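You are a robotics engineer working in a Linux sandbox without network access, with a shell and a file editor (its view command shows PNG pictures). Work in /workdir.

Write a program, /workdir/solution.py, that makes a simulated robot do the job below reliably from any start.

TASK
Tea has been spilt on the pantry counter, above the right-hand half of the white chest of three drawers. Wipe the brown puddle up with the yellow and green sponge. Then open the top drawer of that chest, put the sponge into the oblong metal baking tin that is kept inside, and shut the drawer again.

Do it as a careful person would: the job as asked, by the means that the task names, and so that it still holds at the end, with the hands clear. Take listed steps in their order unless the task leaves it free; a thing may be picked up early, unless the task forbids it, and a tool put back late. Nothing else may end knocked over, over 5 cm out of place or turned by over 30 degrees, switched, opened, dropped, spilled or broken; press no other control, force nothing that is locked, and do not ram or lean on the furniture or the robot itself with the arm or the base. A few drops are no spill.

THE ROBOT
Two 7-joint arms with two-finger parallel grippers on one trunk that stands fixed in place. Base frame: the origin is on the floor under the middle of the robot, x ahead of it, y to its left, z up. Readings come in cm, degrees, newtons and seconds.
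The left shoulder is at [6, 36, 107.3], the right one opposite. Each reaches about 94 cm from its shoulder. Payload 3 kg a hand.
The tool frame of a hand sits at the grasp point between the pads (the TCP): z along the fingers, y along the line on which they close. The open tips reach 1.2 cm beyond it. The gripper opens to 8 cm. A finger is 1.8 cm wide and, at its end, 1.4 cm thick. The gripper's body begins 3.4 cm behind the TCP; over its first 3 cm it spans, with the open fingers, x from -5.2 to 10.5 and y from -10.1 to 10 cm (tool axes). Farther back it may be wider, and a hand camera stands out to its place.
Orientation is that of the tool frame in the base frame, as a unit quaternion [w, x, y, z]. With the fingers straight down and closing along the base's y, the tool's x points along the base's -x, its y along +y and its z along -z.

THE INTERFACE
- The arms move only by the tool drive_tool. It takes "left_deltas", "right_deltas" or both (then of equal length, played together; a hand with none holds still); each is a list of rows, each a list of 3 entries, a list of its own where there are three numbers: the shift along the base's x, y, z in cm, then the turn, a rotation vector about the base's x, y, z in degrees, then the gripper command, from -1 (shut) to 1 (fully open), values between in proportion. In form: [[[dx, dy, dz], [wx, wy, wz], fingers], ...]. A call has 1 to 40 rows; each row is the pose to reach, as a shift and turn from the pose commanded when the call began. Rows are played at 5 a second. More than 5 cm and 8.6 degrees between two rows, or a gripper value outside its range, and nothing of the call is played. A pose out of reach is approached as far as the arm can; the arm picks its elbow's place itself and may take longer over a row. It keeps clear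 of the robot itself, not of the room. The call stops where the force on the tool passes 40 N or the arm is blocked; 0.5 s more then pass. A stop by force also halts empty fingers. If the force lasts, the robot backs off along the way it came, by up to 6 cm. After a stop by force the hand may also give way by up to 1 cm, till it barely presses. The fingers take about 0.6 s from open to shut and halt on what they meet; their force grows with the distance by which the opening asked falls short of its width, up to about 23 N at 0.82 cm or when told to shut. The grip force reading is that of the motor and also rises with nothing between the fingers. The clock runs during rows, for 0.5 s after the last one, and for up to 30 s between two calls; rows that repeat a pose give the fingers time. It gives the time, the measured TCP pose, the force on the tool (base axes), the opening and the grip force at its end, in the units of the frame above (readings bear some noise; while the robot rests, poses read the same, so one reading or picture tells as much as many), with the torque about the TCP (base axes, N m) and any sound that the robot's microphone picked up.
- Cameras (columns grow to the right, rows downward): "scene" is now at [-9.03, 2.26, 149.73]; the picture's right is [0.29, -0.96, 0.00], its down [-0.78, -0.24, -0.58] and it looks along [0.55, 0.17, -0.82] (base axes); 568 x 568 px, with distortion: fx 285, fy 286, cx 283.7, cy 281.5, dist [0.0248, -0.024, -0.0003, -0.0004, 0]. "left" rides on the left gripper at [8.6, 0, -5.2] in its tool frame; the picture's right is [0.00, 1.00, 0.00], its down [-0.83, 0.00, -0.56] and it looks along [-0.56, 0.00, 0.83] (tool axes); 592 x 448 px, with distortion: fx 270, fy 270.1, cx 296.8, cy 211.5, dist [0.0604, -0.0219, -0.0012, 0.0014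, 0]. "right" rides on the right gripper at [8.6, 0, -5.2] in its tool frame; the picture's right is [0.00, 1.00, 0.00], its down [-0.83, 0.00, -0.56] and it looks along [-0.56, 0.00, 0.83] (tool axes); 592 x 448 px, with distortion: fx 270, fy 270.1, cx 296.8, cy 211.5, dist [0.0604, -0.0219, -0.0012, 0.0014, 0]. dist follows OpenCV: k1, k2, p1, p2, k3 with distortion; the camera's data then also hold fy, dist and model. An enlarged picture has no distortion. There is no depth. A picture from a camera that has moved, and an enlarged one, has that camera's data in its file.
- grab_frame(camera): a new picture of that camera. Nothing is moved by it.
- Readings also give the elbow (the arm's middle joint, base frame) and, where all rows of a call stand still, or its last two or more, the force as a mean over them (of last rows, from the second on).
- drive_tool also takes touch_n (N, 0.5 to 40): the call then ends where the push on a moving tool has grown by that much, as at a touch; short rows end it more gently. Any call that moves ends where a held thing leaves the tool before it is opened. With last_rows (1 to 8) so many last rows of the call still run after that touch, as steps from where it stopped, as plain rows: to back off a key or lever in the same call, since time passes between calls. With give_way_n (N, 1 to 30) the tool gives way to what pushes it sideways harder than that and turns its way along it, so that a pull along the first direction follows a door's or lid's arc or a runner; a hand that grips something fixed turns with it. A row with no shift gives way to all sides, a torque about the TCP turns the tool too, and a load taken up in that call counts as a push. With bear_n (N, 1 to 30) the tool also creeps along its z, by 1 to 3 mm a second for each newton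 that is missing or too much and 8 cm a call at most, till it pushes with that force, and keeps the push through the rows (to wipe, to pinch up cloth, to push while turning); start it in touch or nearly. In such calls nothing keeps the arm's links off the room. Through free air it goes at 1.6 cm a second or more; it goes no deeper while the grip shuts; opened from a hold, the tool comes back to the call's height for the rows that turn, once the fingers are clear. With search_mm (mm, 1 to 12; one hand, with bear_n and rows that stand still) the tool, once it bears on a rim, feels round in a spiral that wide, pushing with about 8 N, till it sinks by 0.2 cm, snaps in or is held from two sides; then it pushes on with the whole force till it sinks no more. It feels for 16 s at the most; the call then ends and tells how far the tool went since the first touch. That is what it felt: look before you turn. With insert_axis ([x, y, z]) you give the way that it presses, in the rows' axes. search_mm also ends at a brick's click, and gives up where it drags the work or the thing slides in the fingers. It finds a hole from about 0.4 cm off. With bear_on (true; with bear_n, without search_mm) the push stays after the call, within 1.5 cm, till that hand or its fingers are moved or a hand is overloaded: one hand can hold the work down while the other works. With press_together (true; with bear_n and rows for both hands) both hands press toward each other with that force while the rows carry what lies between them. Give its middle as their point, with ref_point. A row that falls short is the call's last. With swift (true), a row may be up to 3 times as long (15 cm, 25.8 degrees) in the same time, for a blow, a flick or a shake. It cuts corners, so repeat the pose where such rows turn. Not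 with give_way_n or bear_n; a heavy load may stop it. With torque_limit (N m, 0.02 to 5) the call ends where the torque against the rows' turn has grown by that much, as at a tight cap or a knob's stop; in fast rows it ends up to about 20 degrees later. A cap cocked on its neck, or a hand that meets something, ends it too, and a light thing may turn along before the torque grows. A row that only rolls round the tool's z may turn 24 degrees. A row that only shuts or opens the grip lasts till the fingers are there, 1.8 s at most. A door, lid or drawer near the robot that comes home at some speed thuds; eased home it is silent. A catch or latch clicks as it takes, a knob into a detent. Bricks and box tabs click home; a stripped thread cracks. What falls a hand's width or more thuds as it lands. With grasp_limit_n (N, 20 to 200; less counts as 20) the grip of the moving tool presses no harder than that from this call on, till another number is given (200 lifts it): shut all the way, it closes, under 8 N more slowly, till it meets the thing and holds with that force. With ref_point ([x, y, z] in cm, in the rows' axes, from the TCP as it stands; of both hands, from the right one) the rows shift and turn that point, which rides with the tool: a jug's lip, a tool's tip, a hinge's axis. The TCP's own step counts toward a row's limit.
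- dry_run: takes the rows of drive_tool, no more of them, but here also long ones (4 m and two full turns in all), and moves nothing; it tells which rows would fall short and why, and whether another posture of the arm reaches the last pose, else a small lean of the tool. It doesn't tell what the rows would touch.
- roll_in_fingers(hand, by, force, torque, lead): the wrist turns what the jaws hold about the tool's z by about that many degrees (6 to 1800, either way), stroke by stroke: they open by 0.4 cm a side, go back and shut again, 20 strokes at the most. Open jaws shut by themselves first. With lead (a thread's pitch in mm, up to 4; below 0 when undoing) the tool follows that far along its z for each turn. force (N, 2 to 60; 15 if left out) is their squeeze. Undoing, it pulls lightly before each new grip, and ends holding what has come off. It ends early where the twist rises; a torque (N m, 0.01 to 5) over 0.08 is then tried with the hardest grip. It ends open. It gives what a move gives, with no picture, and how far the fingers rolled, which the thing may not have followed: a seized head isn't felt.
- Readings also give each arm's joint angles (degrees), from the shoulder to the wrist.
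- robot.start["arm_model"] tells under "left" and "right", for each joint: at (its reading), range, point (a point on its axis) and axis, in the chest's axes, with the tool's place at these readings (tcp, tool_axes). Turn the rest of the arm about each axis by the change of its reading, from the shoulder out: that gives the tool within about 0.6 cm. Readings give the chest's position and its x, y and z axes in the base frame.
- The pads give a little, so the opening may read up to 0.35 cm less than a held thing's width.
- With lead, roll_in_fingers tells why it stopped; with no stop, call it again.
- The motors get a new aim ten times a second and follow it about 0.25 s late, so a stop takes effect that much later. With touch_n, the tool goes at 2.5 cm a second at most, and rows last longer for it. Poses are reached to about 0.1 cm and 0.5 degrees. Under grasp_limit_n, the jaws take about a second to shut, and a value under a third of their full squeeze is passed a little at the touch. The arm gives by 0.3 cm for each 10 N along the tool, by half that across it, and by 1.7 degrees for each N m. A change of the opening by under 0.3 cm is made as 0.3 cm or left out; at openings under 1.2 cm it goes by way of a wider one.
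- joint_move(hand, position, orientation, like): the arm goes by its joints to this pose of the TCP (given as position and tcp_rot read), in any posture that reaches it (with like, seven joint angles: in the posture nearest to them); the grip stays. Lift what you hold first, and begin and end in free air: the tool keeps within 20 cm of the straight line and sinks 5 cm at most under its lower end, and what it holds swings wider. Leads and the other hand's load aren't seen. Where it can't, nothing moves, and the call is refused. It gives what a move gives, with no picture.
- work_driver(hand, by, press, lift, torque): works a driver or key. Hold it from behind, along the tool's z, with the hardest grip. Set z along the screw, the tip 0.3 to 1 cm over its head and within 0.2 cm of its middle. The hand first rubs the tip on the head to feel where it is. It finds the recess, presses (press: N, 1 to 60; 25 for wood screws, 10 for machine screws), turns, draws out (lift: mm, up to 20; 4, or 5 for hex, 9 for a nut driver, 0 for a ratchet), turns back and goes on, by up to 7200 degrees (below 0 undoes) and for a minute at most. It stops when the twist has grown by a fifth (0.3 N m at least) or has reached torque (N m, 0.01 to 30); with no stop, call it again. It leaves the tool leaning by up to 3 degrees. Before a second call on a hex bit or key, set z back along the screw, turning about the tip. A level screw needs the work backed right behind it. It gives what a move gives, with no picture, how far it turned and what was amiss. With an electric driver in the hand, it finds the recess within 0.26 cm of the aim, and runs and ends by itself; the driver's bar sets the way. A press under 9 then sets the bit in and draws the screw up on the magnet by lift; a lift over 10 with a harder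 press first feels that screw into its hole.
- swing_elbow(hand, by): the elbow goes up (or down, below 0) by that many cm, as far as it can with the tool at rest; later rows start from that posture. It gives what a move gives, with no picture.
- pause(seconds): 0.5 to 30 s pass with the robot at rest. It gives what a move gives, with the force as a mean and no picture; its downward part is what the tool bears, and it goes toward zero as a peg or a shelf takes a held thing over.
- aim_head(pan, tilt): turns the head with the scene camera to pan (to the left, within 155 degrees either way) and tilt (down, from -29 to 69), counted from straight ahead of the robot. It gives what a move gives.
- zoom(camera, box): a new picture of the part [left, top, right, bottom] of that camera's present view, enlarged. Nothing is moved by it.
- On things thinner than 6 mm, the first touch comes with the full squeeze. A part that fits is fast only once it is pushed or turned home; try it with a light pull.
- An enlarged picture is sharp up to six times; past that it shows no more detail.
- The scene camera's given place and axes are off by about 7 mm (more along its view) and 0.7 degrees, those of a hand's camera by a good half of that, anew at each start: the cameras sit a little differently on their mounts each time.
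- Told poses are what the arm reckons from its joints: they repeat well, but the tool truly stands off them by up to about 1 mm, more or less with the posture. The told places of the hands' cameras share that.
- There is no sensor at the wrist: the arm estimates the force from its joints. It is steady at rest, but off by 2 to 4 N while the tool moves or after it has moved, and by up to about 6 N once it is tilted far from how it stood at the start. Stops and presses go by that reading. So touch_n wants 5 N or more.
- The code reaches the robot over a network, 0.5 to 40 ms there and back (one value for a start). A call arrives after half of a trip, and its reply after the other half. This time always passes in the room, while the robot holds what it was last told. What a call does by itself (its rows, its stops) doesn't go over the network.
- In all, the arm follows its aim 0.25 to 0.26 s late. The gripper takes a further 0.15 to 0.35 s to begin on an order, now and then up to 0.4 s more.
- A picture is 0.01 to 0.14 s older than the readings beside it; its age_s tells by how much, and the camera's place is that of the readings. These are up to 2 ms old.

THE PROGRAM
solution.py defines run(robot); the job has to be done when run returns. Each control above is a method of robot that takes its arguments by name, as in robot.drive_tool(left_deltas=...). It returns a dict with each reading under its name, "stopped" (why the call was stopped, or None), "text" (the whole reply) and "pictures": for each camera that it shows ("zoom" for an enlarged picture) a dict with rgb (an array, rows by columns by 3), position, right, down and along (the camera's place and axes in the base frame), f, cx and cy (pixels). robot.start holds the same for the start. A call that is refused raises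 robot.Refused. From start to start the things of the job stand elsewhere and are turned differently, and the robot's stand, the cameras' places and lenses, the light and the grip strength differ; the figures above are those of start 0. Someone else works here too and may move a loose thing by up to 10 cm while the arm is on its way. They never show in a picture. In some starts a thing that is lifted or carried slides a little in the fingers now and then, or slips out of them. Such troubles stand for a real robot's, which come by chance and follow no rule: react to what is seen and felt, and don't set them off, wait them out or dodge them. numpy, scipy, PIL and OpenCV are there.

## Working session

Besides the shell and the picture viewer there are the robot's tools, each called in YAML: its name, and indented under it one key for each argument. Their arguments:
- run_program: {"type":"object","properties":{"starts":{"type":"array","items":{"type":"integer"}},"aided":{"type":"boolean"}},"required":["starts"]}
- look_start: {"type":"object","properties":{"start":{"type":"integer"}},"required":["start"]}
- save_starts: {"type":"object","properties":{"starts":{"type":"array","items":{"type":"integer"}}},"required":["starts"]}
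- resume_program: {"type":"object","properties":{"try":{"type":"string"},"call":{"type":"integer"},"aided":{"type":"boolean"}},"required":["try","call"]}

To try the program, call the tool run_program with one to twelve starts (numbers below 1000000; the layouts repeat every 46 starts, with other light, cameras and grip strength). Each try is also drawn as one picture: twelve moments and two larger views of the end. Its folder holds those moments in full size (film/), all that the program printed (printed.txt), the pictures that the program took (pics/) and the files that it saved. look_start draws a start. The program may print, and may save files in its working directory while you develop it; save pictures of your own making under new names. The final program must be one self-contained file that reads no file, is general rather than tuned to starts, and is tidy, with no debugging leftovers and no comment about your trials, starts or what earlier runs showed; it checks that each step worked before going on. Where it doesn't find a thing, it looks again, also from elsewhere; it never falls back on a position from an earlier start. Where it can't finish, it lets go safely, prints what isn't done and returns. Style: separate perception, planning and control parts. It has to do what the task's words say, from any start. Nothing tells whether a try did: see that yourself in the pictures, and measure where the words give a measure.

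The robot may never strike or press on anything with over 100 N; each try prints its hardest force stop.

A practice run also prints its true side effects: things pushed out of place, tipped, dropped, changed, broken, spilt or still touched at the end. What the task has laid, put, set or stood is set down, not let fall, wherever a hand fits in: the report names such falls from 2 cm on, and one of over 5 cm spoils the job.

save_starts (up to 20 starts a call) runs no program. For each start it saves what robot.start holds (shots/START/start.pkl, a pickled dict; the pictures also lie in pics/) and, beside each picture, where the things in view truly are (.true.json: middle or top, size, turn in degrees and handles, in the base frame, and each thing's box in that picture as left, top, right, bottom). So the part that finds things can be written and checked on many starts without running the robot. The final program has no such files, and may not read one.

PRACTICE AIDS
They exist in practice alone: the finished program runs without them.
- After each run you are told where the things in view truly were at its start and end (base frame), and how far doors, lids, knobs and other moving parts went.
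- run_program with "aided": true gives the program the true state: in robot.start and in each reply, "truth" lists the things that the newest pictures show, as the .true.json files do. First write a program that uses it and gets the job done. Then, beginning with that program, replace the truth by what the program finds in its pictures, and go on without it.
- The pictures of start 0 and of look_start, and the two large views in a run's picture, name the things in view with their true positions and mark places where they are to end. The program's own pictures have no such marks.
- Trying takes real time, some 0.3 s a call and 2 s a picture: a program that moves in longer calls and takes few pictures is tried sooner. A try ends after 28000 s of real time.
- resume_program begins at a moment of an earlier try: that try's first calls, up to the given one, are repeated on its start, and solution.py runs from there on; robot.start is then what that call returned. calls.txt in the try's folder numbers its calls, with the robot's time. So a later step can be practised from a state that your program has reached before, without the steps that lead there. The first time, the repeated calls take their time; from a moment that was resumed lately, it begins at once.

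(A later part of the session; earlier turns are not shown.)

```bash
cd /workdir; cat src/g_control.py src/h_job.py; cat src/z_dev.py; cat build.py
```

```text
# ------------------------------------------------------------------------------------------------
# Control
# ------------------------------------------------------------------------------------------------
HANDS = ('left', 'right')


class Setback(Exception):
    """A move did not go as planned; the step may be tried again."""


class Rig:
    """The robot's moves, readings and pictures, in the chest's frame."""

    def __init__(self, robot):
        self.robot = robot
        self.state = robot.start
        self.head_frame = np.eye(4)
        self.set_base(np.eye(4))
        self.width = {hand: 8.0 for hand in HANDS}
        self.mount = {hand: mount_error(View(robot.start['pictures'][hand], self.reading(hand)))
                      for hand in HANDS}

    def set_base(self, base):
        self.base = base
        self.arms = {hand: Arm(self.robot.start, hand, base) for hand in HANDS}

    def reading(self, hand):
        """The tool's pose in the robot's base frame."""
        rotation = Rotation.from_quat(np.roll(self.state[f'{hand}_tcp_rot'], -1))
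        return pose(self.state[f'{hand}_position'], rotation.as_matrix())

    def tool(self, hand):
        return self.base @ self.reading(hand)

    def joints(self, hand):
        return np.array(self.state[f'{hand}_joint angles'])

    def force(self, hand):
        return axes_of(self.base) @ self.state[f'{hand}_ft_force']

    def gripping(self, hand):
        return self.state[f'{hand}_gripper_force'] > 2.5 and self.state[f'{hand}_gripper_width'] > 0.5

    def hand_view(self, hand):
        picture = self.robot.grab_frame(camera=hand)['pictures'][hand]
        true_place = picture['position'] + axes_of(self.reading(hand)) @ self.mount[hand]
        view = View(dict(picture, position=true_place), np.linalg.inv(self.base))
        parts = hand_boxes(self.state[f'{hand}_gripper_width'])
        view.hide(apply(self.tool(hand), box_corners(middle, half + 0.1))
                  for middle, half in zip(parts.middle[:FINGER_PARTS], parts.half))
        return view

    def head_view(self, picture=None, in_base=False):
        """The head's picture, in the chest's frame as the head saw it, which cancels its mount's error."""
        picture = picture or self.robot.grab_frame(camera='scene')['pictures']['scene']
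        view = View(picture)
        directions = grid(*[(-1, 0, 1)] * 3).reshape(-1, 3)
        ball = directions / np.maximum(np.linalg.norm(directions, axis=1, keepdims=True), 1)
        for hand, arm in self.arms.items():
            centres = apply(np.linalg.inv(self.base), arm.spheres(self.joints(hand)))
            view.hide(centre + radius * ball for centre, radius in zip(centres, arm.radii)
                      if apply(np.linalg.inv(view.camera), centre)[2] > radius)
        if not in_base:
            view.camera = np.linalg.inv(self.head_frame) @ view.camera
        return view

    def zoom_view(self, target, span):
        """An enlarged head picture of what lies within span of target."""
        view = self.head_view()
        half = span * view.picture['f'] / np.linalg.norm(target - place_of(view.camera))
        middle = np.clip(view.project(target), half, np.array(view.grey.shape[::-1]) - half - 1)
        box = [int(value) for value in (*(middle - half), *(middle + half))]
        return self.head_view(self.robot.zoom(camera='scene', box=box)['pictures']['zoom'])

    def aim_head(self, pan, tilt):
        self.state = self.robot.aim_head(pan=float(pan), tilt=float(tilt))

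    def play(self, hand, poses, **options):
        """Send poses as rows of one call; returns why it stopped short, or None."""
        shifts, spins = difference(self.reading(hand), np.linalg.inv(self.base) @ poses)
        fingers = self.width[hand] / 4 - 1
        rows = [[shift.tolist(), spin.tolist(), fingers] for shift, spin in zip(shifts, spins)]
        self.state = self.robot.drive_tool(**{f'{hand}_deltas': rows}, **options)
        stopped = self.state['stopped']
        distances = np.linalg.norm(place_of(poses) - place_of(self.tool(hand)), axis=1)
        if stopped and 'held thing' in stopped and self.gripping(hand):
            return self.play(hand, poses[distances.argmin():], **options)
        return stopped or ('the arm fell short' if distances[-1] > 1.8 else None)

    def drive(self, hand, corners, step=2.5, **options):
        """Go along straight legs through the corners; returns why it stopped short, or None."""
        poses, ends = interpolate(np.array([self.tool(hand), *corners]), step, 2 * step + 1)
        poses = poses[sorted([*range(1, len(poses)), *ends[1:-1]])]
        for first in range(0, len(poses), 40):
            stopped = self.play(hand, poses[first:first + 40], **options)
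            if stopped:
                return stopped
        return None

    def move(self, hand, corners, step=2.5, **options):
        """Like drive, for a move that is to meet nothing."""
        stopped = self.drive(hand, corners, step, **options)
        if stopped:
            raise Setback(f'the {hand} hand was held up: {stopped}')

    def set_fingers(self, hand, width, **options):
        self.width[hand] = float(width)
        self.play(hand, np.array([self.tool(hand)] * 5), **options)

    def follow(self, hand, postures):
        """Go through the postures by the joints, in stretches short enough to stay on the line."""
        for goal in postures:
            start = self.joints(hand)
            count = int(np.ceil(np.abs(goal - start).max() / 40))
            for joints in np.linspace(start, goal, count + 1)[1:]:
                target = np.linalg.inv(self.base) @ self.arms[hand].forward(joints)
                orientation = np.roll(Rotation.from_matrix(axes_of(target)).as_quat(), 1)
                try:
                    self.state = self.robot.joint_move(hand=hand, position=place_of(target).tolist(),
                                                       orientation=orientation.tolist(), like=joints.tolist())
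                except self.robot.Refused as refusal:
                    raise Setback(f'the {hand} arm cannot go that way: {refusal}')
                if self.state['stopped'] or np.abs(self.joints(hand) - joints).max() > 15:
                    raise Setback(f'the {hand} arm left its route')


# ------------------------------------------------------------------------------------------------
# The job
# ------------------------------------------------------------------------------------------------
# A spot to look from is the place of the camera and the point that it faces.
COUNTER_SPOTS = [((-15, -14, 108), (7, -14, 87)), ((-8, -24, 110), (10, -12, 87)), ((-8, 0, 112), (12, -8, 87))]
DRAWER_SPOTS = [((-23, -20, 102), (-2, -20, 66)), ((-18, -10, 98), (0, -20, 66)), ((-26, -26, 106), (0, -18, 66))]
COUNTER_AREA = (COUNTER_Z, (-2, 30), (-45, 20))
WIPE_LAPS, WIPE_SQUASH = 3, 0.35


def other(hand):
    return HANDS[hand == 'left']


class Job:
    def __init__(self, robot):
        self.rig = Rig(robot)
        self.planner = None
        self.rests = {}
        self.busy = None
        self.spot = None
        self.opening = 0.0
        self.tin = None
        self.tea = None
        self.sponge = None
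        self.hold = None

    # Moving about

    def room(self, opening=None):
        if opening is not None:
            return pantry(self.rig.base, opening)
        return pantry(self.rig.base, self.opening, self.tin)

    def settle_frame(self, base):
        self.rig.set_base(base)
        self.planner = Planner(self.rig.arms)

    def bystander(self, hand):
        """The spheres of the other arm, as it will stand while this hand works."""
        idle = other(hand)
        return self.rig.arms[idle].spheres(self.rests.get(idle, self.rig.joints(idle)))

    def plan(self, motion, hands=HANDS, stay=False):
        """The best feasible plan and the route to its start, or None."""
        plans = []
        for hand in sorted(hands, key=lambda hand: hand != (self.busy or 'right')):
            plan = self.planner.plan_for(hand, motion, self.rig.joints(hand), self.bystander(hand), stay)
            route = [] if stay or plan is None else self.route(hand, plan.joints, plan.legs[0].width)
            if plan is not None and route is not None:
                plans.append(plan._replace(route=route, cost=plan.cost + 2 * len(plans)))
                if plan.cost < 1.5 * len(plan.legs):
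                    break
        return min(plans, key=lambda plan: plan.cost, default=None)

    def route(self, hand, joints, width):
        leg = Leg(self.room(), max(width, self.rig.width[hand]))
        return self.planner.route(hand, self.rig.joints(hand), joints, leg, self.bystander(hand))

    def begin(self, plan):
        """Bring the plan's hand to the first corner of its path."""
        if plan is None:
            raise Setback('neither arm has room for the next move')
        if self.busy != plan.hand:
            self.rest()
        self.busy, self.spot = plan.hand, None
        self.rig.follow(plan.hand, plan.route)
        self.rig.width[plan.hand] = plan.legs[0].width
        self.rig.move(plan.hand, [plan.corners[0]] * 3)
        return plan

    def rest(self):
        if self.busy:
            route = self.route(self.busy, self.rests[self.busy], 0)
            if route is None:
                raise Setback(f'the {self.busy} arm finds no way back')
            self.rig.follow(self.busy, route)
            self.busy = self.spot = None

    def views(self, spots):
        """Pictures by a hand's camera, from one spot after the other."""
        for spot in spots:
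            if spot != self.spot:
                plan = self.plan(look_motion(self.room(), *np.array(spot)))
                if plan is None:
                    continue
                self.begin(plan)
                self.spot = spot
            yield self.rig.hand_view(self.busy)

    # Finding things

    def find_chest_by_head(self, picture=None):
        rig = self.rig
        pan, tilt = rig.state['head pan, tilt']
        for aim in None, (pan + 35, tilt), (pan - 35, tilt), (0, 35):
            if aim:
                rig.aim_head(*aim)
            chest = find_chest(rig.head_view(None if aim else picture, in_base=True))
            if chest is not None:
                rig.head_frame = chest
                self.settle_frame(np.linalg.inv(chest))
                return
        raise Failure('the chest of drawers is not to be seen')

    def locate_chest(self):
        rig = self.rig
        self.find_chest_by_head(rig.robot.start['pictures']['scene'])
        for hand in HANDS:
            self.rests[hand] = self.begin(self.plan(rest_motion(self.room(), rig.base, hand), [hand])).joints
            self.busy = None
        x, y, z = apply(np.linalg.inv(rig.base), [-3, -5, 80]) - rig.robot.start['pictures']['scene']['position']
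        rig.aim_head(np.degrees(np.arctan2(y, x)), np.degrees(np.arctan2(-z, np.hypot(x, y))))
        self.find_chest_by_head()
        for view in self.views(COUNTER_SPOTS):
            error = chest_error(view)
            if error is not None:
                self.settle_frame(np.linalg.inv(error) @ rig.base)
                return
        raise Failure('the chest of drawers cannot be made out from close by')

    def locate_sponge(self):
        for view in self.views(COUNTER_SPOTS):
            self.sponge = find_sponge(view, *COUNTER_AREA)
            if self.sponge:
                return
        raise Failure('the sponge is not to be seen')

    def locate_tea(self, spots):
        """Note the outline of the tea, if there is any to be seen."""
        for view in self.views(spots):
            tea = find_tea(view)
            if len(tea) > 40:
                self.tea = cv2.convexHull(tea.astype(np.float32))[:, 0]
                return

    def measure_opening(self, spots):
        for view in self.views(spots):
            opening = drawer_opening(view)
            if opening is not None:
                self.opening = max(opening, 0)
                return opening
        raise Failure("the drawer's front is not to be seen")

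    def locate_tin(self):
        for view in self.views(DRAWER_SPOTS):
            self.tin = find_tin(view, self.opening)
            if self.tin is not None:
                return view
        raise Failure('the baking tin is not to be seen')

    # Handling the sponge

    def take_sponge(self, onward, awkward=False):
        """Grasp and lift the sponge so that the onward motion can follow; returns the plan."""
        rig = self.rig
        self.locate_sponge()
        for _ in range(6):
            plan = self.plan(after_pick(self.room(), self.sponge, onward, awkward))
            if plan is None and not awkward:
                self.set_sponge_down(self.take_sponge(set_down_motion(self.room()), True))
                self.locate_sponge()
                continue
            seen = find_sponge(rig.hand_view(self.begin(plan).hand), *COUNTER_AREA)
            if seen is None:
                self.locate_sponge()
                continue
            if seen.pose[:2, 0] @ self.sponge.pose[:2, 0] < 0:
                seen = seen._replace(pose=seen.pose @ pose([0, 0, 0], turn('z', 180)))
            shift, spin = difference(self.sponge.pose, seen.pose)
            hover, grasp = seen.pose @ np.linalg.inv(self.sponge.pose) @ plan.corners[:2]
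            self.sponge = seen
            if np.linalg.norm(shift) > 0.8 or np.linalg.norm(spin) > 6:
                continue
            if not rig.drive(plan.hand, [hover, grasp], 1, touch_n=7) and sponge_match(rig.hand_view(plan.hand), seen) > 0.7:
                rig.set_fingers(plan.hand, GRIP_WIDTH)
                self.hold = plan.legs[1].hold
                self.carry([plan.corners[2]], 1)
                rig.hand_view(plan.hand)
                return plan
            rig.move(plan.hand, [hover])
        raise Setback('the sponge could not be taken')

    def carry(self, corners, step=2.0, **options):
        """Drive with the sponge in the fingers; with touch_n, returns whether it met something."""
        stopped = self.rig.drive(self.busy, corners, step, **options)
        if not self.rig.gripping(self.busy):
            self.hold = None
            raise Setback('the sponge is no longer in the fingers')
        if stopped and not options:
            raise Setback(f'the {self.busy} hand was held up: {stopped}')
        return stopped

    def lay_down(self, way, down):
        """Carry the sponge along the way, lower it onto the counter and let go."""
        self.carry(way)
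        self.carry([down], 0.4, touch_n=5)
        self.hold = None
        self.rig.set_fingers(self.busy, 8)
        self.rig.move(self.busy, [lifted(down, 7)])

    def set_sponge_down(self, plan):
        *_, via, over, down, _ = plan.corners
        self.lay_down([via, over], down)

    # The steps

    def wipe(self):
        """Returns whether the counter is dry afterwards."""
        rig = self.rig
        if self.tea is None:
            self.locate_tea(COUNTER_SPOTS)
        if self.tea is None:
            raise Failure('the tea is not to be seen')
        plan = self.take_sponge(wipe_motion(self.room(), self.tea))
        _, grasp, start, via, over, *lap, _ = plan.corners
        lap = lifted(np.array(lap), -WIPE_SQUASH)
        try:
            self.carry([via, over])
            self.carry(lap[:1], 0.4, touch_n=10)
            for _ in range(WIPE_LAPS):
                self.carry(lap[1:], 1.0)
            rig.hand_view(plan.hand)
            self.tea = None
        finally:
            rig.drive(plan.hand, [lifted(rig.tool(plan.hand), 2.5)])
            if self.hold:
                aside = self.plan(in_hand(rig.tool(plan.hand), self.hold, set_down_motion(self.room())), [plan.hand], True)
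                if aside is None:
                    self.lay_down([over, via, start], grasp)
                else:
                    self.set_sponge_down(aside)
        self.locate_tea(COUNTER_SPOTS[:1])
        return self.tea is None

    def open_drawer(self):
        """Returns whether the drawer is out as far as it can come."""
        wanted = free_travel(self.rig.base)
        if self.opening < 8:
            self.pull_handle(wanted)
        else:
            self.hook_front(wanted)
        return self.measure_opening(DRAWER_SPOTS) > wanted - 1

    def pull_handle(self, wanted):
        rig = self.rig
        plan = self.begin(self.plan(handle_motion(self.room, self.opening, wanted)))
        _, grasp, pulled, _ = plan.corners
        hand = plan.hand
        try:
            rig.move(hand, [backed(grasp, 3.5)], touch_n=8)
            if not rig.drive(hand, [backed(grasp, -1)], 0.3, touch_n=6):
                raise Setback("the fingers did not meet the drawer's front")
            rig.move(hand, [backed(rig.tool(hand), 0.15)])
            rig.set_fingers(hand, 0, give_way_n=5)
            start = rig.tool(hand)
            goal = shifted(start, place_of(pulled) - place_of(grasp))
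            if not rig.drive(hand, [goal], 1, touch_n=34):
                rig.drive(hand, [goal], 0.3, touch_n=10)
            self.opening += start[0, 3] - rig.tool(hand)[0, 3]
        finally:
            rig.set_fingers(hand, HANDLE_WIDTH)
            rig.drive(hand, [backed(rig.tool(hand), 4)], 1)

    def hook_front(self, wanted):
        rig = self.rig
        plan = self.begin(self.plan(hook_motion(self.room, self.opening, wanted)))
        _, hooked, pulled, _, _ = plan.corners
        try:
            rig.move(plan.hand, [hooked], 1, touch_n=8)
            if not rig.drive(plan.hand, [pulled], 1, touch_n=34):
                rig.drive(plan.hand, [pulled], 0.3, touch_n=10)
            self.opening = wanted
        finally:
            clear = shifted(rig.tool(plan.hand), [1.5, 0, 0])
            rig.drive(plan.hand, [clear, lifted(clear, 6)])

    def stow(self):
        """Returns whether the sponge lies in the tin."""
        rig = self.rig
        self.locate_tin()
        plan = self.take_sponge(stow_motion(self.room(), self.tin))
        high, low, over, final = plan.corners[3:7]
        way_out = []
        try:
            for corner in high, low, over:
                self.carry([corner])
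                way_out.insert(0, corner)
                rig.hand_view(plan.hand)
            self.carry([final], 0.4, touch_n=6)
            rig.hand_view(plan.hand)
            self.hold = None
            rig.set_fingers(plan.hand, RELEASE_WIDTH)
            rig.move(plan.hand, [over], 1)
            rig.hand_view(plan.hand)
        finally:
            rig.drive(plan.hand, way_out)
        self.locate_tin()
        return True

    def shut_drawer(self):
        """Returns whether the drawer is shut."""
        rig = self.rig
        self.tin = None
        plan = self.begin(self.plan(shut_motion(self.room, self.opening)))
        _, ready, begin, midway, home, away = plan.corners
        try:
            rig.move(plan.hand, [ready], touch_n=8)
            if not rig.drive(plan.hand, [begin, midway, shifted(home, [-1.5, 0, 0])], 1, touch_n=34):
                push = -rig.force(plan.hand)[0]
                rig.drive(plan.hand, [shifted(home, [0.6, 0, 0])], 0.25, touch_n=np.clip(32 - push, 8, 32))
            self.opening = max(home[0, 3] - rig.tool(plan.hand)[0, 3], 0)
        finally:
            rig.drive(plan.hand, [shifted(rig.tool(plan.hand), place_of(away) - place_of(home))])
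        return self.measure_opening(COUNTER_SPOTS[:1] + DRAWER_SPOTS) < 0.6


def persist(step, tries=4):
    """Do a step until it reports that it has worked."""
    for _ in range(tries):
        try:
            if step():
                return
        except Setback as setback:
            print(f'Setback: {setback}.')
    raise Failure('several tries came to nothing')


def run(robot):
    job = Job(robot)
    job.locate_chest()
    for step in job.wipe, job.open_drawer, job.stow, job.shut_drawer:
        persist(step)
    job.rest()
import pickle, time, sys, traceback
LOG=[]; TRUTH={}
_print=print; _TR=[]
def print(*a,**k):
    _TR.append(' '.join(map(str,a)))
    if str(a[0]).startswith(('Setback','Not','Done')): _print(*a)
def _d(T):
    R=T[:3,:3]; x=-R[:,0]
    return '(%.1f %.1f %.1f|%.2f %.2f %.2f|%.0f)'%(*T[:3,3],*R[:,2],np.degrees(np.arctan2(x[1],x[0])))
def _p(T): return None if T is None else '(%.2f %.2f %.2f yaw %.1f)'%(*T[:3,3],np.degrees(np.arctan2(T[1,0],T[0,0])))
class Proxy:
    def __init__(s,r): s._r=r; s.start=r.start; s.Refused=r.Refused; s.n=0; s.note(r.start)
    def note(s,r):
        for t in r.get('truth',[]): TRUTH[t['name']]=t
    def __getattr__(s,k):
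        f=getattr(s._r,k)
        def g(**a):
            s.n+=1; r=f(**a); s.note(r); return r
        return g
def _wrap(owner,name,after):
    f=getattr(owner,name) if owner else globals()[name]
    def g(*a,**k):
        t=time.time()
        try: r=f(*a,**k)
        except Exception as e:
            if name=='play': after(a,k,repr(e),0)
            raise
        after(a,k,r,time.time()-t); return r
    setattr(owner,name,g) if owner else globals().__setitem__(name,g)
def _play(a,k,r,t):
    s,h=a[:2]; S=s.state
    print('  #%d %.0fs %s %s w%.1f/%.1f F%s q%s %s %s'%(s.robot.n,S['time_s'],h[0],_d(s.tool(h)),S[h+'_gripper_width'],S[h+'_gripper_force'],(axes_of(s.base)@S[h+'_ft_force']).round(0).astype(int).tolist(),s.joints(h).round().astype(int).tolist(),k or '',(r or '')[:70]))
_wrap(Rig,'play',_play)
def _view(a,k,r,t):
    s=a[0]; LOG.append(dict(picture=r.picture,camera=r.camera,blind=np.packbits(r.blind),base=s.base,truth=dict(TRUTH),n=s.robot.n,hand=a[1] if len(a)>1 and isinstance(a[1],str) else None,tools={h:s.tool(h) for h in HANDS},caller=sys._getframe(2).f_code.co_name))
    print('  view',len(LOG)-1,'#%d'%s.robot.n,LOG[-1]['hand'],LOG[-1]['caller'])
_wrap(Rig,'hand_view',_view); _wrap(Rig,'head_view',_view)
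_wrap(Rig,'follow',lambda a,k,r,t:print('  #%d follow'%a[0].robot.n,a[1],[q.round().astype(int).tolist() for q in a[2]]))
_wrap(Planner,'plan_for',lambda a,k,r,t:print('plan',a[1],sys._getframe(3).f_code.co_name,*(['%.1f in %.0fs'%(r.cost,t)]+[_d(c) for c in r.corners[:9]] if r else [None])))
_wrap(Job,'settle_frame',lambda a,k,r,t:print('base',_p(a[1])))
_wrap(None,'find_sponge',lambda a,k,r,t:print('  sponge',r and (_p(r.pose),r.size)))
_wrap(None,'find_tin',lambda a,k,r,t:print('  tin',_p(r)))
_wrap(None,'find_tea',lambda a,k,r,t:print('  tea %.1f cm2'%(len(r)*.0225),(r.min(0).round(1),r.max(0).round(1)) if len(r) else ''))
_wrap(None,'sponge_match',lambda a,k,r,t:print('  match',np.round(r,2)))
_wrap(None,'drawer_opening',lambda a,k,r,t:print('  opening',r))
_run=run
def run(robot):
    try: globals().get('experiment',_run)(Proxy(robot))
    except Exception: _print(traceback.format_exc()[-600:]); _TR.append(traceback.format_exc())
    finally: pickle.dump(LOG,open('log.pkl','wb')); open('trace.txt','w').write('\n'.join(_TR)+'\n')
import sys,glob
txt=''.join(open(f).read() for f in sorted(glob.glob('/workdir/src/[a-y]_*.py'))).rstrip()+'\n'
open('/workdir/core.py','w').write(txt)
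if len(sys.argv)>1:
    if sys.argv[1]!='final': txt+='\n\n'+open('/workdir/src/z_dev.py').read()+(open(sys.argv[1]).read() if sys.argv[1]!='dev' else '')
    open('/workdir/solution.py','w').write(txt)
```

```bash
cd /workdir; cat tq.py diag.py lv.py; ls; ls runs | tail -30
```

```text
from tp import *
import sys
def setup(s):
    S=load(s); T,C=truth(s); base=np.linalg.inv(C)
    arms={h:Arm(S,h,base) for h in HANDS}; P=Planner(arms); q={h:np.array(S[h+'_joint angles']) for h in HANDS}
    c=apply(base,T['sponge']['corners']); e=[c[1]-c[0],c[2]-c[1]]; e=max(e,key=lambda v:np.linalg.norm(v[:2]))
    sp=Sponge(pose(apply(base,T['sponge']['centre']),turn('z',np.degrees(np.arctan2(e[1],e[0])))),SPONGE)
    t=T.get('loaf pan'); tin=None
    if t: tin=base@pose([*t['centre'][:2],61.4],turn('z',t['yaw']+90))
    return S,base,arms,P,q,sp,tin
def desc(T):
    R=T[:3,:3]; x=-R[:,0]; z=R[:,2]
    return '(%.1f %.1f %.1f) z=(%.2f %.2f %.2f) head %.0f'%(*T[:3,3],*z,np.degrees(np.arctan2(x[1],x[0])))
other={'left':'right','right':'left'}
if __name__=='__main__':
  for s in map(int,sys.argv[2:]):
    S,base,arms,P,q,sp,tin=setup(s); room=pantry(base); W=free_travel(base); rooms=lambda o:pantry(base,o)
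    print('start',s,'robot',base[:2,3].round(1),'travel',W,'sponge',desc(sp.pose@pose([0,0,0],tool_axes())))
    def run(name,m,k,hands=HANDS):
        out={}
        if name not in sys.argv[1] and name!='rest': return
        for h in hands:
            t=time.time(); o=arms[other[h]].spheres(q[other[h]]); p=P.plan_for(h,m,q[h],o); t1=time.time()
            if p is None: print('  %-6s %-5s none'%(name,h)); continue
            r=P.route(h,q[h],p.joints,p.legs[0]._replace(touching=False),o)
            x=''
            if name=='stow': x='fall %.1f'%((p.corners[6]@p.legs[1].hold.pose[0])[2,3]-63.2)
            if name!='rest' or 'rest' in sys.argv[1]: print('  %-6s %-5s %5.1f %.0fs route %s'%(name,h,p.cost,t1-t,r and len(r)),*[desc(p.corners[i]) for i in k],x); 
            out[h]=p
        return out
    for h in HANDS: q[h]=run('rest',rest_motion(room,base,h),[0],[h])[h].joints
    run('look',look_motion(room,np.array([-15,-14,108.]),np.array([8,-14,87.])),[0])
    a=np.linspace(0,6.28,20); tea=np.c_[10.5+5*np.cos(a),-16.7+3.7*np.sin(a)]
    run('wipe',after_pick(room,sp,wipe_motion(room,tea)),[7])
    run('handle',handle_motion(rooms,0,W),[2])
    run('hook',hook_motion(rooms,10,W),[1])
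    if tin is not None:
        tin=shifted(tin,[-W,0,0]); r=pantry(base,W,tin); print('  tin',desc(tin@pose([0,0,0],tool_axes())))
        run('stow',after_pick(r,Sponge(pose([8,-6.5,89.1]),SPONGE),stow_motion(r,tin)),[6])
    run('shut',shut_motion(rooms,W),[2])
from tq import *
import core
last={}
_rate=Planner.rate
def rate(self,arm,motion,values,now=None,others=None):
    r=_rate(self,arm,motion,values,now,others); last.update(d=r[0],v=r[1],m=motion); return r
Planner.rate=rate
def forced(P,h,m,q,o):
    p=P.plan_for(h,m,q,o); c,legs,_=P.trace(m,last['v'])
    print('   ',{k:round(float(x),1) for k,x in zip(m.ranges,last['v'][0])},'feasible' if p else 'INFEASIBLE')
    return Plan(h,c[0],legs,last['v'][0,-7:],(last['d']**2).sum())
def diag(arm,plan,others):
    poses,ends=interpolate(plan.corners,1.0,4); q=plan.joints[None]; Q=[]
    for p in poses:
        q,_=arm.inverse(p[None],q,10); Q.append(q[0])
    Q=np.array(Q)
    for i,leg in enumerate(plan.legs):
        m=slice(ends[i],ends[i+1]+1); g=hand_gaps(poses[m][None],leg)[0].min(0)
        c=arm.spheres(Q[m]); sg=np.min([point_gaps(c,gr)-arm.radii for gr in leg.room[1:]],0).min(0)[2:15]
        print('    leg',i,desc(plan.corners[i+1]),'fing %.1f'%g[:6].min(),'hand',' '.join('%.1f'%x for x in g[6:12]),'load %.1f'%g[-1],'arm %.1f(%d)'%(arm.gaps(Q[m],leg.room,others).min(),sg.argmin()+2),'slack %.0f(j%d)'%(np.minimum(Q[m]-arm.low,arm.high-Q[m]).min(),np.minimum(Q[m]-arm.low,arm.high-Q[m]).min(0).argmin()+1),'str %.1f'%arm.stretch(poses[m]).max())
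if __name__=='__main__':
  what=sys.argv[1]; s=int(sys.argv[2]); S,base,arms,P,q,sp,tin=setup(s); W=free_travel(base); room=pantry(base)
  for h in HANDS: q[h]=P.plan_for(h,rest_motion(room,base,h),q[h],arms[other[h]].spheres(q[other[h]])).joints
  tin=shifted(tin,[-W,0,0]); r=pantry(base,W,tin)
  if what=='stow': m=after_pick(r,Sponge(pose([8,-6.5,89.1]),SPONGE),stow_motion(r,tin)); print('tin',desc(tin@pose([0,0,0],tool_axes())))
  if what=='fetch': m=after_pick(room,sp,set_down_motion(room),True)
  for h in sys.argv[3:]:
    o=arms[other[h]].spheres(q[other[h]]); t=time.time(); p=forced(P,h,m,q[h],o)
    print(h,'%.1f in %.0fs'%(p.cost,time.time()-t),p.joints.round(),'fall %.1f'%((p.corners[6]@p.legs[1].hold.pose[0])[2,3]-63.4)); diag(arms[h],p._replace(corners=p.corners[:8],legs=p.legs[:7]),o)
from core import *
import pickle,sys,glob
def rundir(r): return sorted(glob.glob(f'runs/{int(r):03d}_*'))[0] if '_' not in r else 'runs/'+r
def views(r):
    L=pickle.load(open(rundir(r)+'/log.pkl','rb')); out=[]
    for e in L:
        v=View(e['picture']); v.camera=e['camera']; v.blind=np.unpackbits(e['blind'])[:v.grey.size].reshape(v.grey.shape); v.e=e; out.append(v)
    return out
def montage(ims,cols=3,out='v/a.png'):
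    H=max(i.shape[0] for i in ims); W=max(i.shape[1] for i in ims)
    ims=[cv2.copyMakeBorder(i,0,H-i.shape[0],0,W-i.shape[1],0) for i in ims]
    while len(ims)%cols: ims.append(ims[0]*0)
    cv2.imwrite(out,np.vstack([np.hstack(ims[i:i+cols]) for i in range(0,len(ims),cols)]))
if __name__=='__main__':
    V=views(sys.argv[1]); ims=[]
    for i in [int(x) for x in sys.argv[2:]] or range(len(V)):
        im=(255*(V[i].picture['rgb'][:,:,::-1]/255.)**.8).astype(np.uint8).copy(); im=cv2.resize(im,None,fx=448/im.shape[0],fy=448/im.shape[0],interpolation=cv2.INTER_AREA); cv2.putText(im,str(i),(5,25),0,0.9,(0,0,255),2); ims.append(im)
    montage(ims)
__pycache__
build.py
core.py
devlib.py
diag.py
kin.py
lv.py
mont.py
mp.py
pics
pud.py
rect.py
runs
shots
solution.py
src
src_v1
start0
t1.py
t2.py
t3.py
t4.py
t5.py
t6.py
tab.py
tp.py
tq.py
v
x1.py
x2.py
x3.py
002_start1
004_start2
005_start2
006_start16
007_start16
008_start4
008_start5
009_start2
010_start2
011_start5
012_start3
013_start5
014_start3
014_start5
015_start3
015_start5
016_start5
017_start0
017_start1
017_start2
017_start3
017_start4
017_start6
017_start7
017_start8
018_start6
019_start6
```

```bash
cd /workdir; export OMP_NUM_THREADS=1; python3 build.py; (python3 diag.py stow 4 left right > /tmp/d4.txt; python3 diag.py stow 13 left right > /tmp/d13.txt) & (python3 diag.py stow 6 left right > /tmp/d6.txt;  python3 diag.py stow 29 left right > /tmp/d29.txt); wait; cat /tmp/d4.txt /tmp/d6.txt /tmp/d13.txt /tmp/d29.txt
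```

```text
tin (6.4 -22.6 61.4) z=(0.00 0.00 -1.00) head -12
    {'end': -0.1, 'lean': 11.6, 'cant': 3.8, 'along': -0.5, 'depth': 1.1, 'rise': 5.3, 'u': -4.8, 'v': -0.1, 'quarter': -0.3, 'skew': -6.0, 'nose': -19.6, 'bank': -0.3, 'drop': 2.6, 'climb': 4.3, 'back': 5.1, 'aside': -0.4} feasible
left 80.3 in 10s [ 20.  18.  -5. 112. -14.  49.  70.] fall 4.0
    leg 0 (7.5 -6.5 89.6) z=(0.20 0.07 -0.98) head -0 fing 0.4 hand 1.0 4.4 4.5 7.8 5.2 3.2 load inf arm 7.4(14) slack 47(j7) str 53.0
    leg 1 (7.5 -6.5 94.9) z=(0.20 0.07 -0.98) head -0 fing 0.6 hand 1.0 4.4 4.5 7.8 5.2 3.2 load 1.3 arm 7.4(14) slack 47(j7) str 52.7
    leg 2 (-4.0 -21.9 93.1) z=(0.49 -0.16 -0.85) head -18 fing 5.1 hand 6.2 5.8 3.8 8.0 8.0 3.2 load 3.1 arm 8.5(14) slack 31(j7) str 56.9
    leg 3 (-4.0 -21.9 72.0) z=(0.49 -0.16 -0.85) head -18 fing 3.1 hand 2.0 2.7 3.6 2.7 0.5 3.2 load 0.5 arm 2.6(11) slack 17(j7) str 60.0
    leg 4 (1.1 -21.5 72.0) z=(0.49 -0.16 -0.85) head -18 fing 3.1 hand 2.0 1.5 1.5 2.7 0.5 3.2 load 0.5 arm 2.6(11) slack 17(j7) str 60.7
    leg 5 (1.1 -21.5 67.7) z=(0.49 -0.16 -0.85) head -18 fing 1.0 hand 2.4 1.5 1.5 4.1 2.2 3.2 load 1.0 arm 2.2(11) slack 20(j7) str 62.2
    leg 6 (1.1 -21.5 72.0) z=(0.49 -0.16 -0.85) head -18 fing 0.1 hand 2.4 1.5 1.5 4.1 2.2 3.2 load inf arm 2.2(11) slack 20(j7) str 62.2
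    {'end': -0.3, 'lean': 28.3, 'cant': 0.4, 'along': 1.2, 'depth': 0.6, 'rise': 7.4, 'u': -5.3, 'v': 0.1, 'quarter': 0.4, 'skew': 2.8, 'nose': -17.3, 'bank': -3.0, 'drop': 2.1, 'climb': 5.8, 'back': 4.8, 'aside': -0.9} feasible
right 60.8 in 10s [ 68.  58. -40.  64.  47.  42. -22.] fall 3.5
    leg 0 (9.2 -6.5 90.1) z=(0.47 0.01 -0.88) head -0 fing 1.0 hand 0.8 4.2 4.0 6.0 3.4 3.2 load inf arm 11.1(14) slack 36(j2) str 67.4
    leg 1 (9.2 -6.5 97.5) z=(0.47 0.01 -0.88) head -0 fing 1.0 hand 0.8 4.2 4.0 6.0 3.4 3.2 load 1.5 arm 11.1(14) slack 36(j2) str 67.5
    leg 2 (-2.6 -22.4 94.0) z=(0.70 -0.16 -0.70) head -7 fing 4.3 hand 5.8 6.4 3.7 8.0 8.0 3.2 load 3.1 arm 12.2(14) slack 36(j6) str 67.5
    leg 3 (-2.6 -22.4 74.0) z=(0.70 -0.16 -0.70) head -7 fing 3.3 hand 1.5 2.3 4.0 2.8 1.6 2.4 load 0.9 arm 3.7(14) slack 31(j5) str 59.5
    leg 4 (2.2 -21.5 74.0) z=(0.70 -0.16 -0.70) head -7 fing 4.7 hand 1.5 2.3 1.3 2.8 1.6 2.4 load 1.6 arm 3.7(14) slack 27(j2) str 63.7
    leg 5 (2.2 -21.5 68.2) z=(0.70 -0.16 -0.70) head -7 fing 1.0 hand 1.7 2.8 1.3 2.7 1.1 1.7 load 0.6 arm 2.0(14) slack 17(j2) str 66.1
    leg 6 (2.2 -21.5 74.0) z=(0.70 -0.16 -0.70) head -7 fing 0.1 hand 1.7 2.8 1.3 2.7 1.1 1.7 load inf arm 2.0(14) slack 17(j2) str 66.1
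tin (-0.2 -23.4 61.4) z=(0.00 0.00 -1.00) head 4
    {'end': -0.8, 'lean': 14.1, 'cant': 2.6, 'along': 1.5, 'depth': 0.8, 'rise': 3.0, 'u': -4.4, 'v': -0.0, 'quarter': -0.2, 'skew': -17.1, 'nose': -14.8, 'bank': -13.8, 'drop': 2.6, 'climb': 5.9, 'back': 0.5, 'aside': 4.5} INFEASIBLE
left 91.8 in 10s [ 33.  34. -17.  88.  -5.  55.  67.] fall 4.4
    leg 0 (9.5 -6.5 89.9) z=(0.24 0.05 -0.97) head -0 fing 0.8 hand 0.7 4.1 4.0 7.1 4.8 3.2 load inf arm 6.5(14) slack 51(j7) str 61.9
    leg 1 (9.5 -6.5 92.9) z=(0.24 0.05 -0.97) head -0 fing 0.9 hand 0.7 4.1 4.0 7.1 4.8 3.2 load 1.4 arm 6.5(14) slack 51(j7) str 61.4
    leg 2 (-3.8 -19.4 94.2) z=(0.41 -0.33 -0.85) head -9 fing 3.9 hand 3.6 4.2 3.0 7.1 7.7 3.2 load 2.2 arm 6.9(14) slack 40(j7) str 61.5
    leg 3 (-3.8 -19.4 74.8) z=(0.41 -0.33 -0.85) head -9 fing 4.3 hand 3.4 3.9 2.9 8.0 6.4 3.2 load 2.3 arm 5.2(11) slack 32(j7) str 64.0
    leg 4 (-3.3 -23.9 74.8) z=(0.41 -0.33 -0.85) head -9 fing 5.3 hand 1.9 4.3 4.2 8.0 6.0 3.2 load 2.2 arm 5.1(11) slack 27(j2) str 68.4
    leg 5 (-3.3 -23.9 68.9) z=(0.41 -0.33 -0.85) head -9 fing 1.4 hand 1.1 2.1 4.2 3.8 0.8 3.2 load 1.0 arm 2.3(11) slack 16(j2) str 70.1
    leg 6 (-3.3 -23.9 74.8) z=(0.41 -0.33 -0.85) head -9 fing 0.1 hand 1.1 2.1 4.2 3.8 0.8 3.2 load inf arm 2.3(11) slack 16(j2) str 70.1
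    {'end': -0.0, 'lean': 17.3, 'cant': 0.4, 'along': -1.5, 'depth': 1.0, 'rise': 6.4, 'u': -4.3, 'v': -0.7, 'quarter': -0.1, 'skew': 6.5, 'nose': 24.3, 'bank': -19.4, 'drop': 1.2, 'climb': 7.1, 'back': 3.4, 'aside': 4.3} feasible
right 68.0 in 9s [32. 52.  7. 60. -3. 52. -8.] fall 3.8
    leg 0 (6.5 -6.5 89.7) z=(0.30 0.01 -0.95) head -0 fing 0.8 hand 1.8 4.4 4.7 7.8 5.2 3.2 load inf arm 10.5(14) slack 42(j2) str 69.0
    leg 1 (6.5 -6.5 96.1) z=(0.30 0.01 -0.95) head -0 fing 0.8 hand 1.8 4.4 4.7 7.8 5.2 3.2 load 1.5 arm 10.5(14) slack 42(j2) str 68.9
    leg 2 (-9.0 -20.1 95.0) z=(-0.04 -0.33 -0.94) head 16 fing 6.2 hand 7.1 7.7 4.7 8.0 8.0 3.2 load 3.0 arm 11.6(14) slack 47(j2) str 68.9
    leg 3 (-9.0 -20.1 75.5) z=(-0.04 -0.33 -0.94) head 16 fing 6.0 hand 6.0 5.2 5.7 8.0 5.0 3.2 load 2.3 arm 7.5(14) slack 45(j2) str 62.6
    leg 4 (-5.5 -24.4 75.5) z=(-0.04 -0.33 -0.94) head 16 fing 5.5 hand 3.0 1.8 2.3 7.5 5.0 2.9 load 2.1 arm 4.7(14) slack 36(j2) str 67.0
    leg 5 (-5.5 -24.4 68.4) z=(-0.04 -0.33 -0.94) head 16 fing 1.5 hand 0.6 1.4 2.3 7.1 5.4 2.5 load 1.1 arm 2.4(14) slack 26(j2) str 68.7
    leg 6 (-5.5 -24.4 75.5) z=(-0.04 -0.33 -0.94) head 16 fing 0.1 hand 0.6 1.4 2.3 7.1 5.4 2.5 load inf arm 2.4(14) slack 26(j2) str 68.7
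tin (6.9 -24.5 61.4) z=(0.00 0.00 -1.00) head 4
    {'end': -0.9, 'lean': -1.4, 'cant': 3.9, 'along': -1.4, 'depth': 0.6, 'rise': 7.3, 'u': -5.0, 'v': 1.3, 'quarter': -0.0, 'skew': -0.3, 'nose': -16.2, 'bank': -11.3, 'drop': 4.0, 'climb': 5.5, 'back': 4.3, 'aside': -0.7} INFEASIBLE
left 164.4 in 9s [ 15.  19.  -1. 107.  -0.  58.  59.] fall 5.7
    leg 0 (6.6 -6.5 90.1) z=(-0.02 0.07 -1.00) head -0 fing 1.0 hand 1.1 4.4 3.5 8.0 6.9 3.2 load inf arm 4.4(14) slack 59(j7) str 55.2
    leg 1 (6.6 -6.5 97.4) z=(-0.02 0.07 -1.00) head -0 fing 1.2 hand 1.1 4.4 3.5 8.0 6.9 3.2 load 1.3 arm 4.4(14) slack 59(j7) str 55.3
    leg 2 (-4.2 -24.2 93.6) z=(0.26 -0.18 -0.95) head 3 fing 5.9 hand 6.4 5.2 3.5 8.0 8.0 3.2 load 3.1 arm 7.4(14) slack 30(j7) str 59.9
    leg 3 (-4.2 -24.2 75.2) z=(0.26 -0.18 -0.95) head 3 fing 5.4 hand 1.9 4.9 2.8 5.1 1.4 3.2 load 0.3 arm 6.9(11) slack 25(j7) str 61.4
    leg 4 (0.2 -23.5 75.2) z=(0.26 -0.18 -0.95) head 3 fing 4.5 hand 1.9 1.3 0.5 4.9 1.4 1.7 load 2.8 arm 4.3(12) slack 25(j7) str 61.9
    leg 5 (0.2 -23.5 69.7) z=(0.26 -0.18 -0.95) head 3 fing 1.2 hand 0.5 1.0 0.5 4.9 4.9 1.6 load 0.6 arm 2.3(12) slack 28(j7) str 63.3
    leg 6 (0.2 -23.5 75.2) z=(0.26 -0.18 -0.95) head 3 fing 0.1 hand 0.5 1.0 0.5 4.9 4.9 1.6 load inf arm 2.3(12) slack 28(j7) str 63.3
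    {'end': -0.7, 'lean': 12.9, 'cant': -3.9, 'along': -1.1, 'depth': 0.8, 'rise': 3.6, 'u': -5.2, 'v': 0.2, 'quarter': -0.2, 'skew': -1.3, 'nose': -5.6, 'bank': -21.4, 'drop': 3.8, 'climb': 5.7, 'back': 3.9, 'aside': 4.8} INFEASIBLE
right 144.0 in 10s [ 71.  69. -61.  51.  55.  69. -16.] fall 5.3
    leg 0 (6.9 -6.5 89.9) z=(0.22 -0.07 -0.97) head -0 fing 0.7 hand 0.9 3.5 4.3 8.0 5.5 3.2 load inf arm 9.5(14) slack 26(j2) str 69.9
    leg 1 (6.9 -6.5 93.6) z=(0.22 -0.07 -0.97) head -0 fing 0.9 hand 0.9 3.5 4.3 8.0 5.5 3.2 load 1.3 arm 9.5(14) slack 26(j2) str 69.6
    leg 2 (-3.4 -19.6 93.4) z=(0.33 -0.34 -0.88) head 8 fing 4.1 hand 3.5 6.8 4.3 8.0 8.0 3.2 load 2.3 arm 10.0(14) slack 28(j2) str 69.6
    leg 3 (-3.4 -19.6 75.0) z=(0.33 -0.34 -0.88) head 8 fing 4.7 hand 5.3 5.4 2.4 5.1 1.7 3.2 load 0.2 arm 4.7(12) slack 22(j2) str 60.2
    leg 4 (0.6 -24.4 75.0) z=(0.33 -0.34 -0.88) head 8 fing 4.1 hand 2.0 1.4 0.5 5.1 1.7 2.2 load 3.2 arm 4.6(14) slack 16(j2) str 64.7
    leg 5 (0.6 -24.4 69.4) z=(0.33 -0.34 -0.88) head 8 fing 1.2 hand 0.5 1.4 0.5 5.2 3.7 2.2 load 1.0 arm 1.2(12) slack 10(j2) str 66.4
    leg 6 (0.6 -24.4 75.0) z=(0.33 -0.34 -0.88) head 8 fing 0.1 hand 0.5 1.4 0.5 5.2 3.7 2.2 load inf arm 1.2(12) slack 10(j2) str 66.4
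tin (1.7 -24.7 61.4) z=(0.00 0.00 -1.00) head -6
    {'end': 0.5, 'lean': -4.1, 'cant': 6.6, 'along': 1.2, 'depth': 0.6, 'rise': 2.7, 'u': -4.5, 'v': 0.2, 'quarter': 0.2, 'skew': -13.8, 'nose': -24.5, 'bank': -9.1, 'drop': 1.3, 'climb': 7.2, 'back': 7.5, 'aside': 0.9} feasible
left 73.8 in 9s [  -8.   23.   27.  107.  -15.   45. -109.] fall 3.5
    leg 0 (6.8 -6.5 90.1) z=(0.07 -0.11 -0.99) head 180 fing 0.7 hand 0.5 2.7 5.9 6.2 2.7 3.2 load inf arm 2.2(5) slack 65(j4) str 55.0
    leg 1 (6.8 -6.5 92.8) z=(0.07 -0.11 -0.99) head 180 fing 1.0 hand 0.5 2.7 5.9 6.2 2.7 3.2 load 1.2 arm 2.9(5) slack 65(j4) str 54.4
    leg 2 (-9.6 -23.2 94.8) z=(0.27 -0.27 -0.93) head -21 fing 3.7 hand 2.1 4.0 8.0 6.2 2.7 3.2 load 1.0 arm 2.9(5) slack 53(j7) str 61.1
    leg 3 (-9.6 -23.2 75.4) z=(0.27 -0.27 -0.93) head -21 fing 6.2 hand 3.0 5.4 7.7 4.8 1.1 3.2 load 3.5 arm 5.8(11) slack 41(j2) str 62.8
    leg 4 (-2.1 -24.1 75.4) z=(0.27 -0.27 -0.93) head -21 fing 5.5 hand 2.3 0.9 1.5 4.8 1.1 3.2 load 2.2 arm 5.8(11) slack 37(j2) str 65.1
    leg 5 (-2.1 -24.1 68.2) z=(0.27 -0.27 -0.93) head -21 fing 1.0 hand 0.5 0.9 1.5 4.6 1.9 3.2 load 0.7 arm 3.1(11) slack 26(j2) str 67.2
    leg 6 (-2.1 -24.1 75.4) z=(0.27 -0.27 -0.93) head -21 fing 0.1 hand 0.5 0.9 1.5 4.6 1.9 3.2 load inf arm 3.1(11) slack 26(j2) str 67.2
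    {'end': -0.9, 'lean': 25.7, 'cant': 5.2, 'along': -1.4, 'depth': 1.1, 'rise': 7.7, 'u': -4.7, 'v': -0.1, 'quarter': -0.2, 'skew': -12.3, 'nose': 15.7, 'bank': -14.8, 'drop': 2.5, 'climb': 8.4, 'back': 0.7, 'aside': 5.8} INFEASIBLE
right 87.4 in 9s [28. 47. 16. 73. -5. 36. -6.] fall 4.4
    leg 0 (6.6 -6.5 89.6) z=(0.43 0.09 -0.90) head -0 fing 0.1 hand 2.6 5.6 5.3 6.9 4.2 3.2 load inf arm 12.3(14) slack 46(j2) str 66.0
    leg 1 (6.6 -6.5 97.3) z=(0.43 0.09 -0.90) head -0 fing 0.3 hand 2.6 5.6 5.3 6.9 4.2 3.2 load 1.2 arm 12.3(14) slack 46(j2) str 66.0
    leg 2 (-4.9 -18.1 94.0) z=(0.10 -0.27 -0.96) head -12 fing 5.7 hand 7.3 8.0 5.3 8.0 8.0 3.2 load 1.8 arm 13.4(14) slack 52(j2) str 66.0
    leg 3 (-4.9 -18.1 77.0) z=(0.10 -0.27 -0.96) head -12 fing 5.7 hand 3.6 2.9 2.4 8.0 6.9 3.2 load 1.0 arm 7.4(14) slack 46(j2) str 62.3
    leg 4 (-4.2 -23.8 77.0) z=(0.10 -0.27 -0.96) head -12 fing 6.0 hand 4.5 2.5 2.0 7.4 6.9 3.2 load 4.6 arm 6.9(14) slack 43(j2) str 64.2
    leg 5 (-4.2 -23.8 68.6) z=(0.10 -0.27 -0.96) head -12 fing 1.2 hand 0.7 1.4 2.0 6.7 4.0 3.2 load 0.9 arm 3.8(14) slack 31(j2) str 66.3
    leg 6 (-4.2 -23.8 77.0) z=(0.10 -0.27 -0.96) head -12 fing 0.1 hand 0.7 1.4 2.0 6.7 4.0 3.2 load inf arm 3.8(14) slack 31(j2) str 66.3
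```

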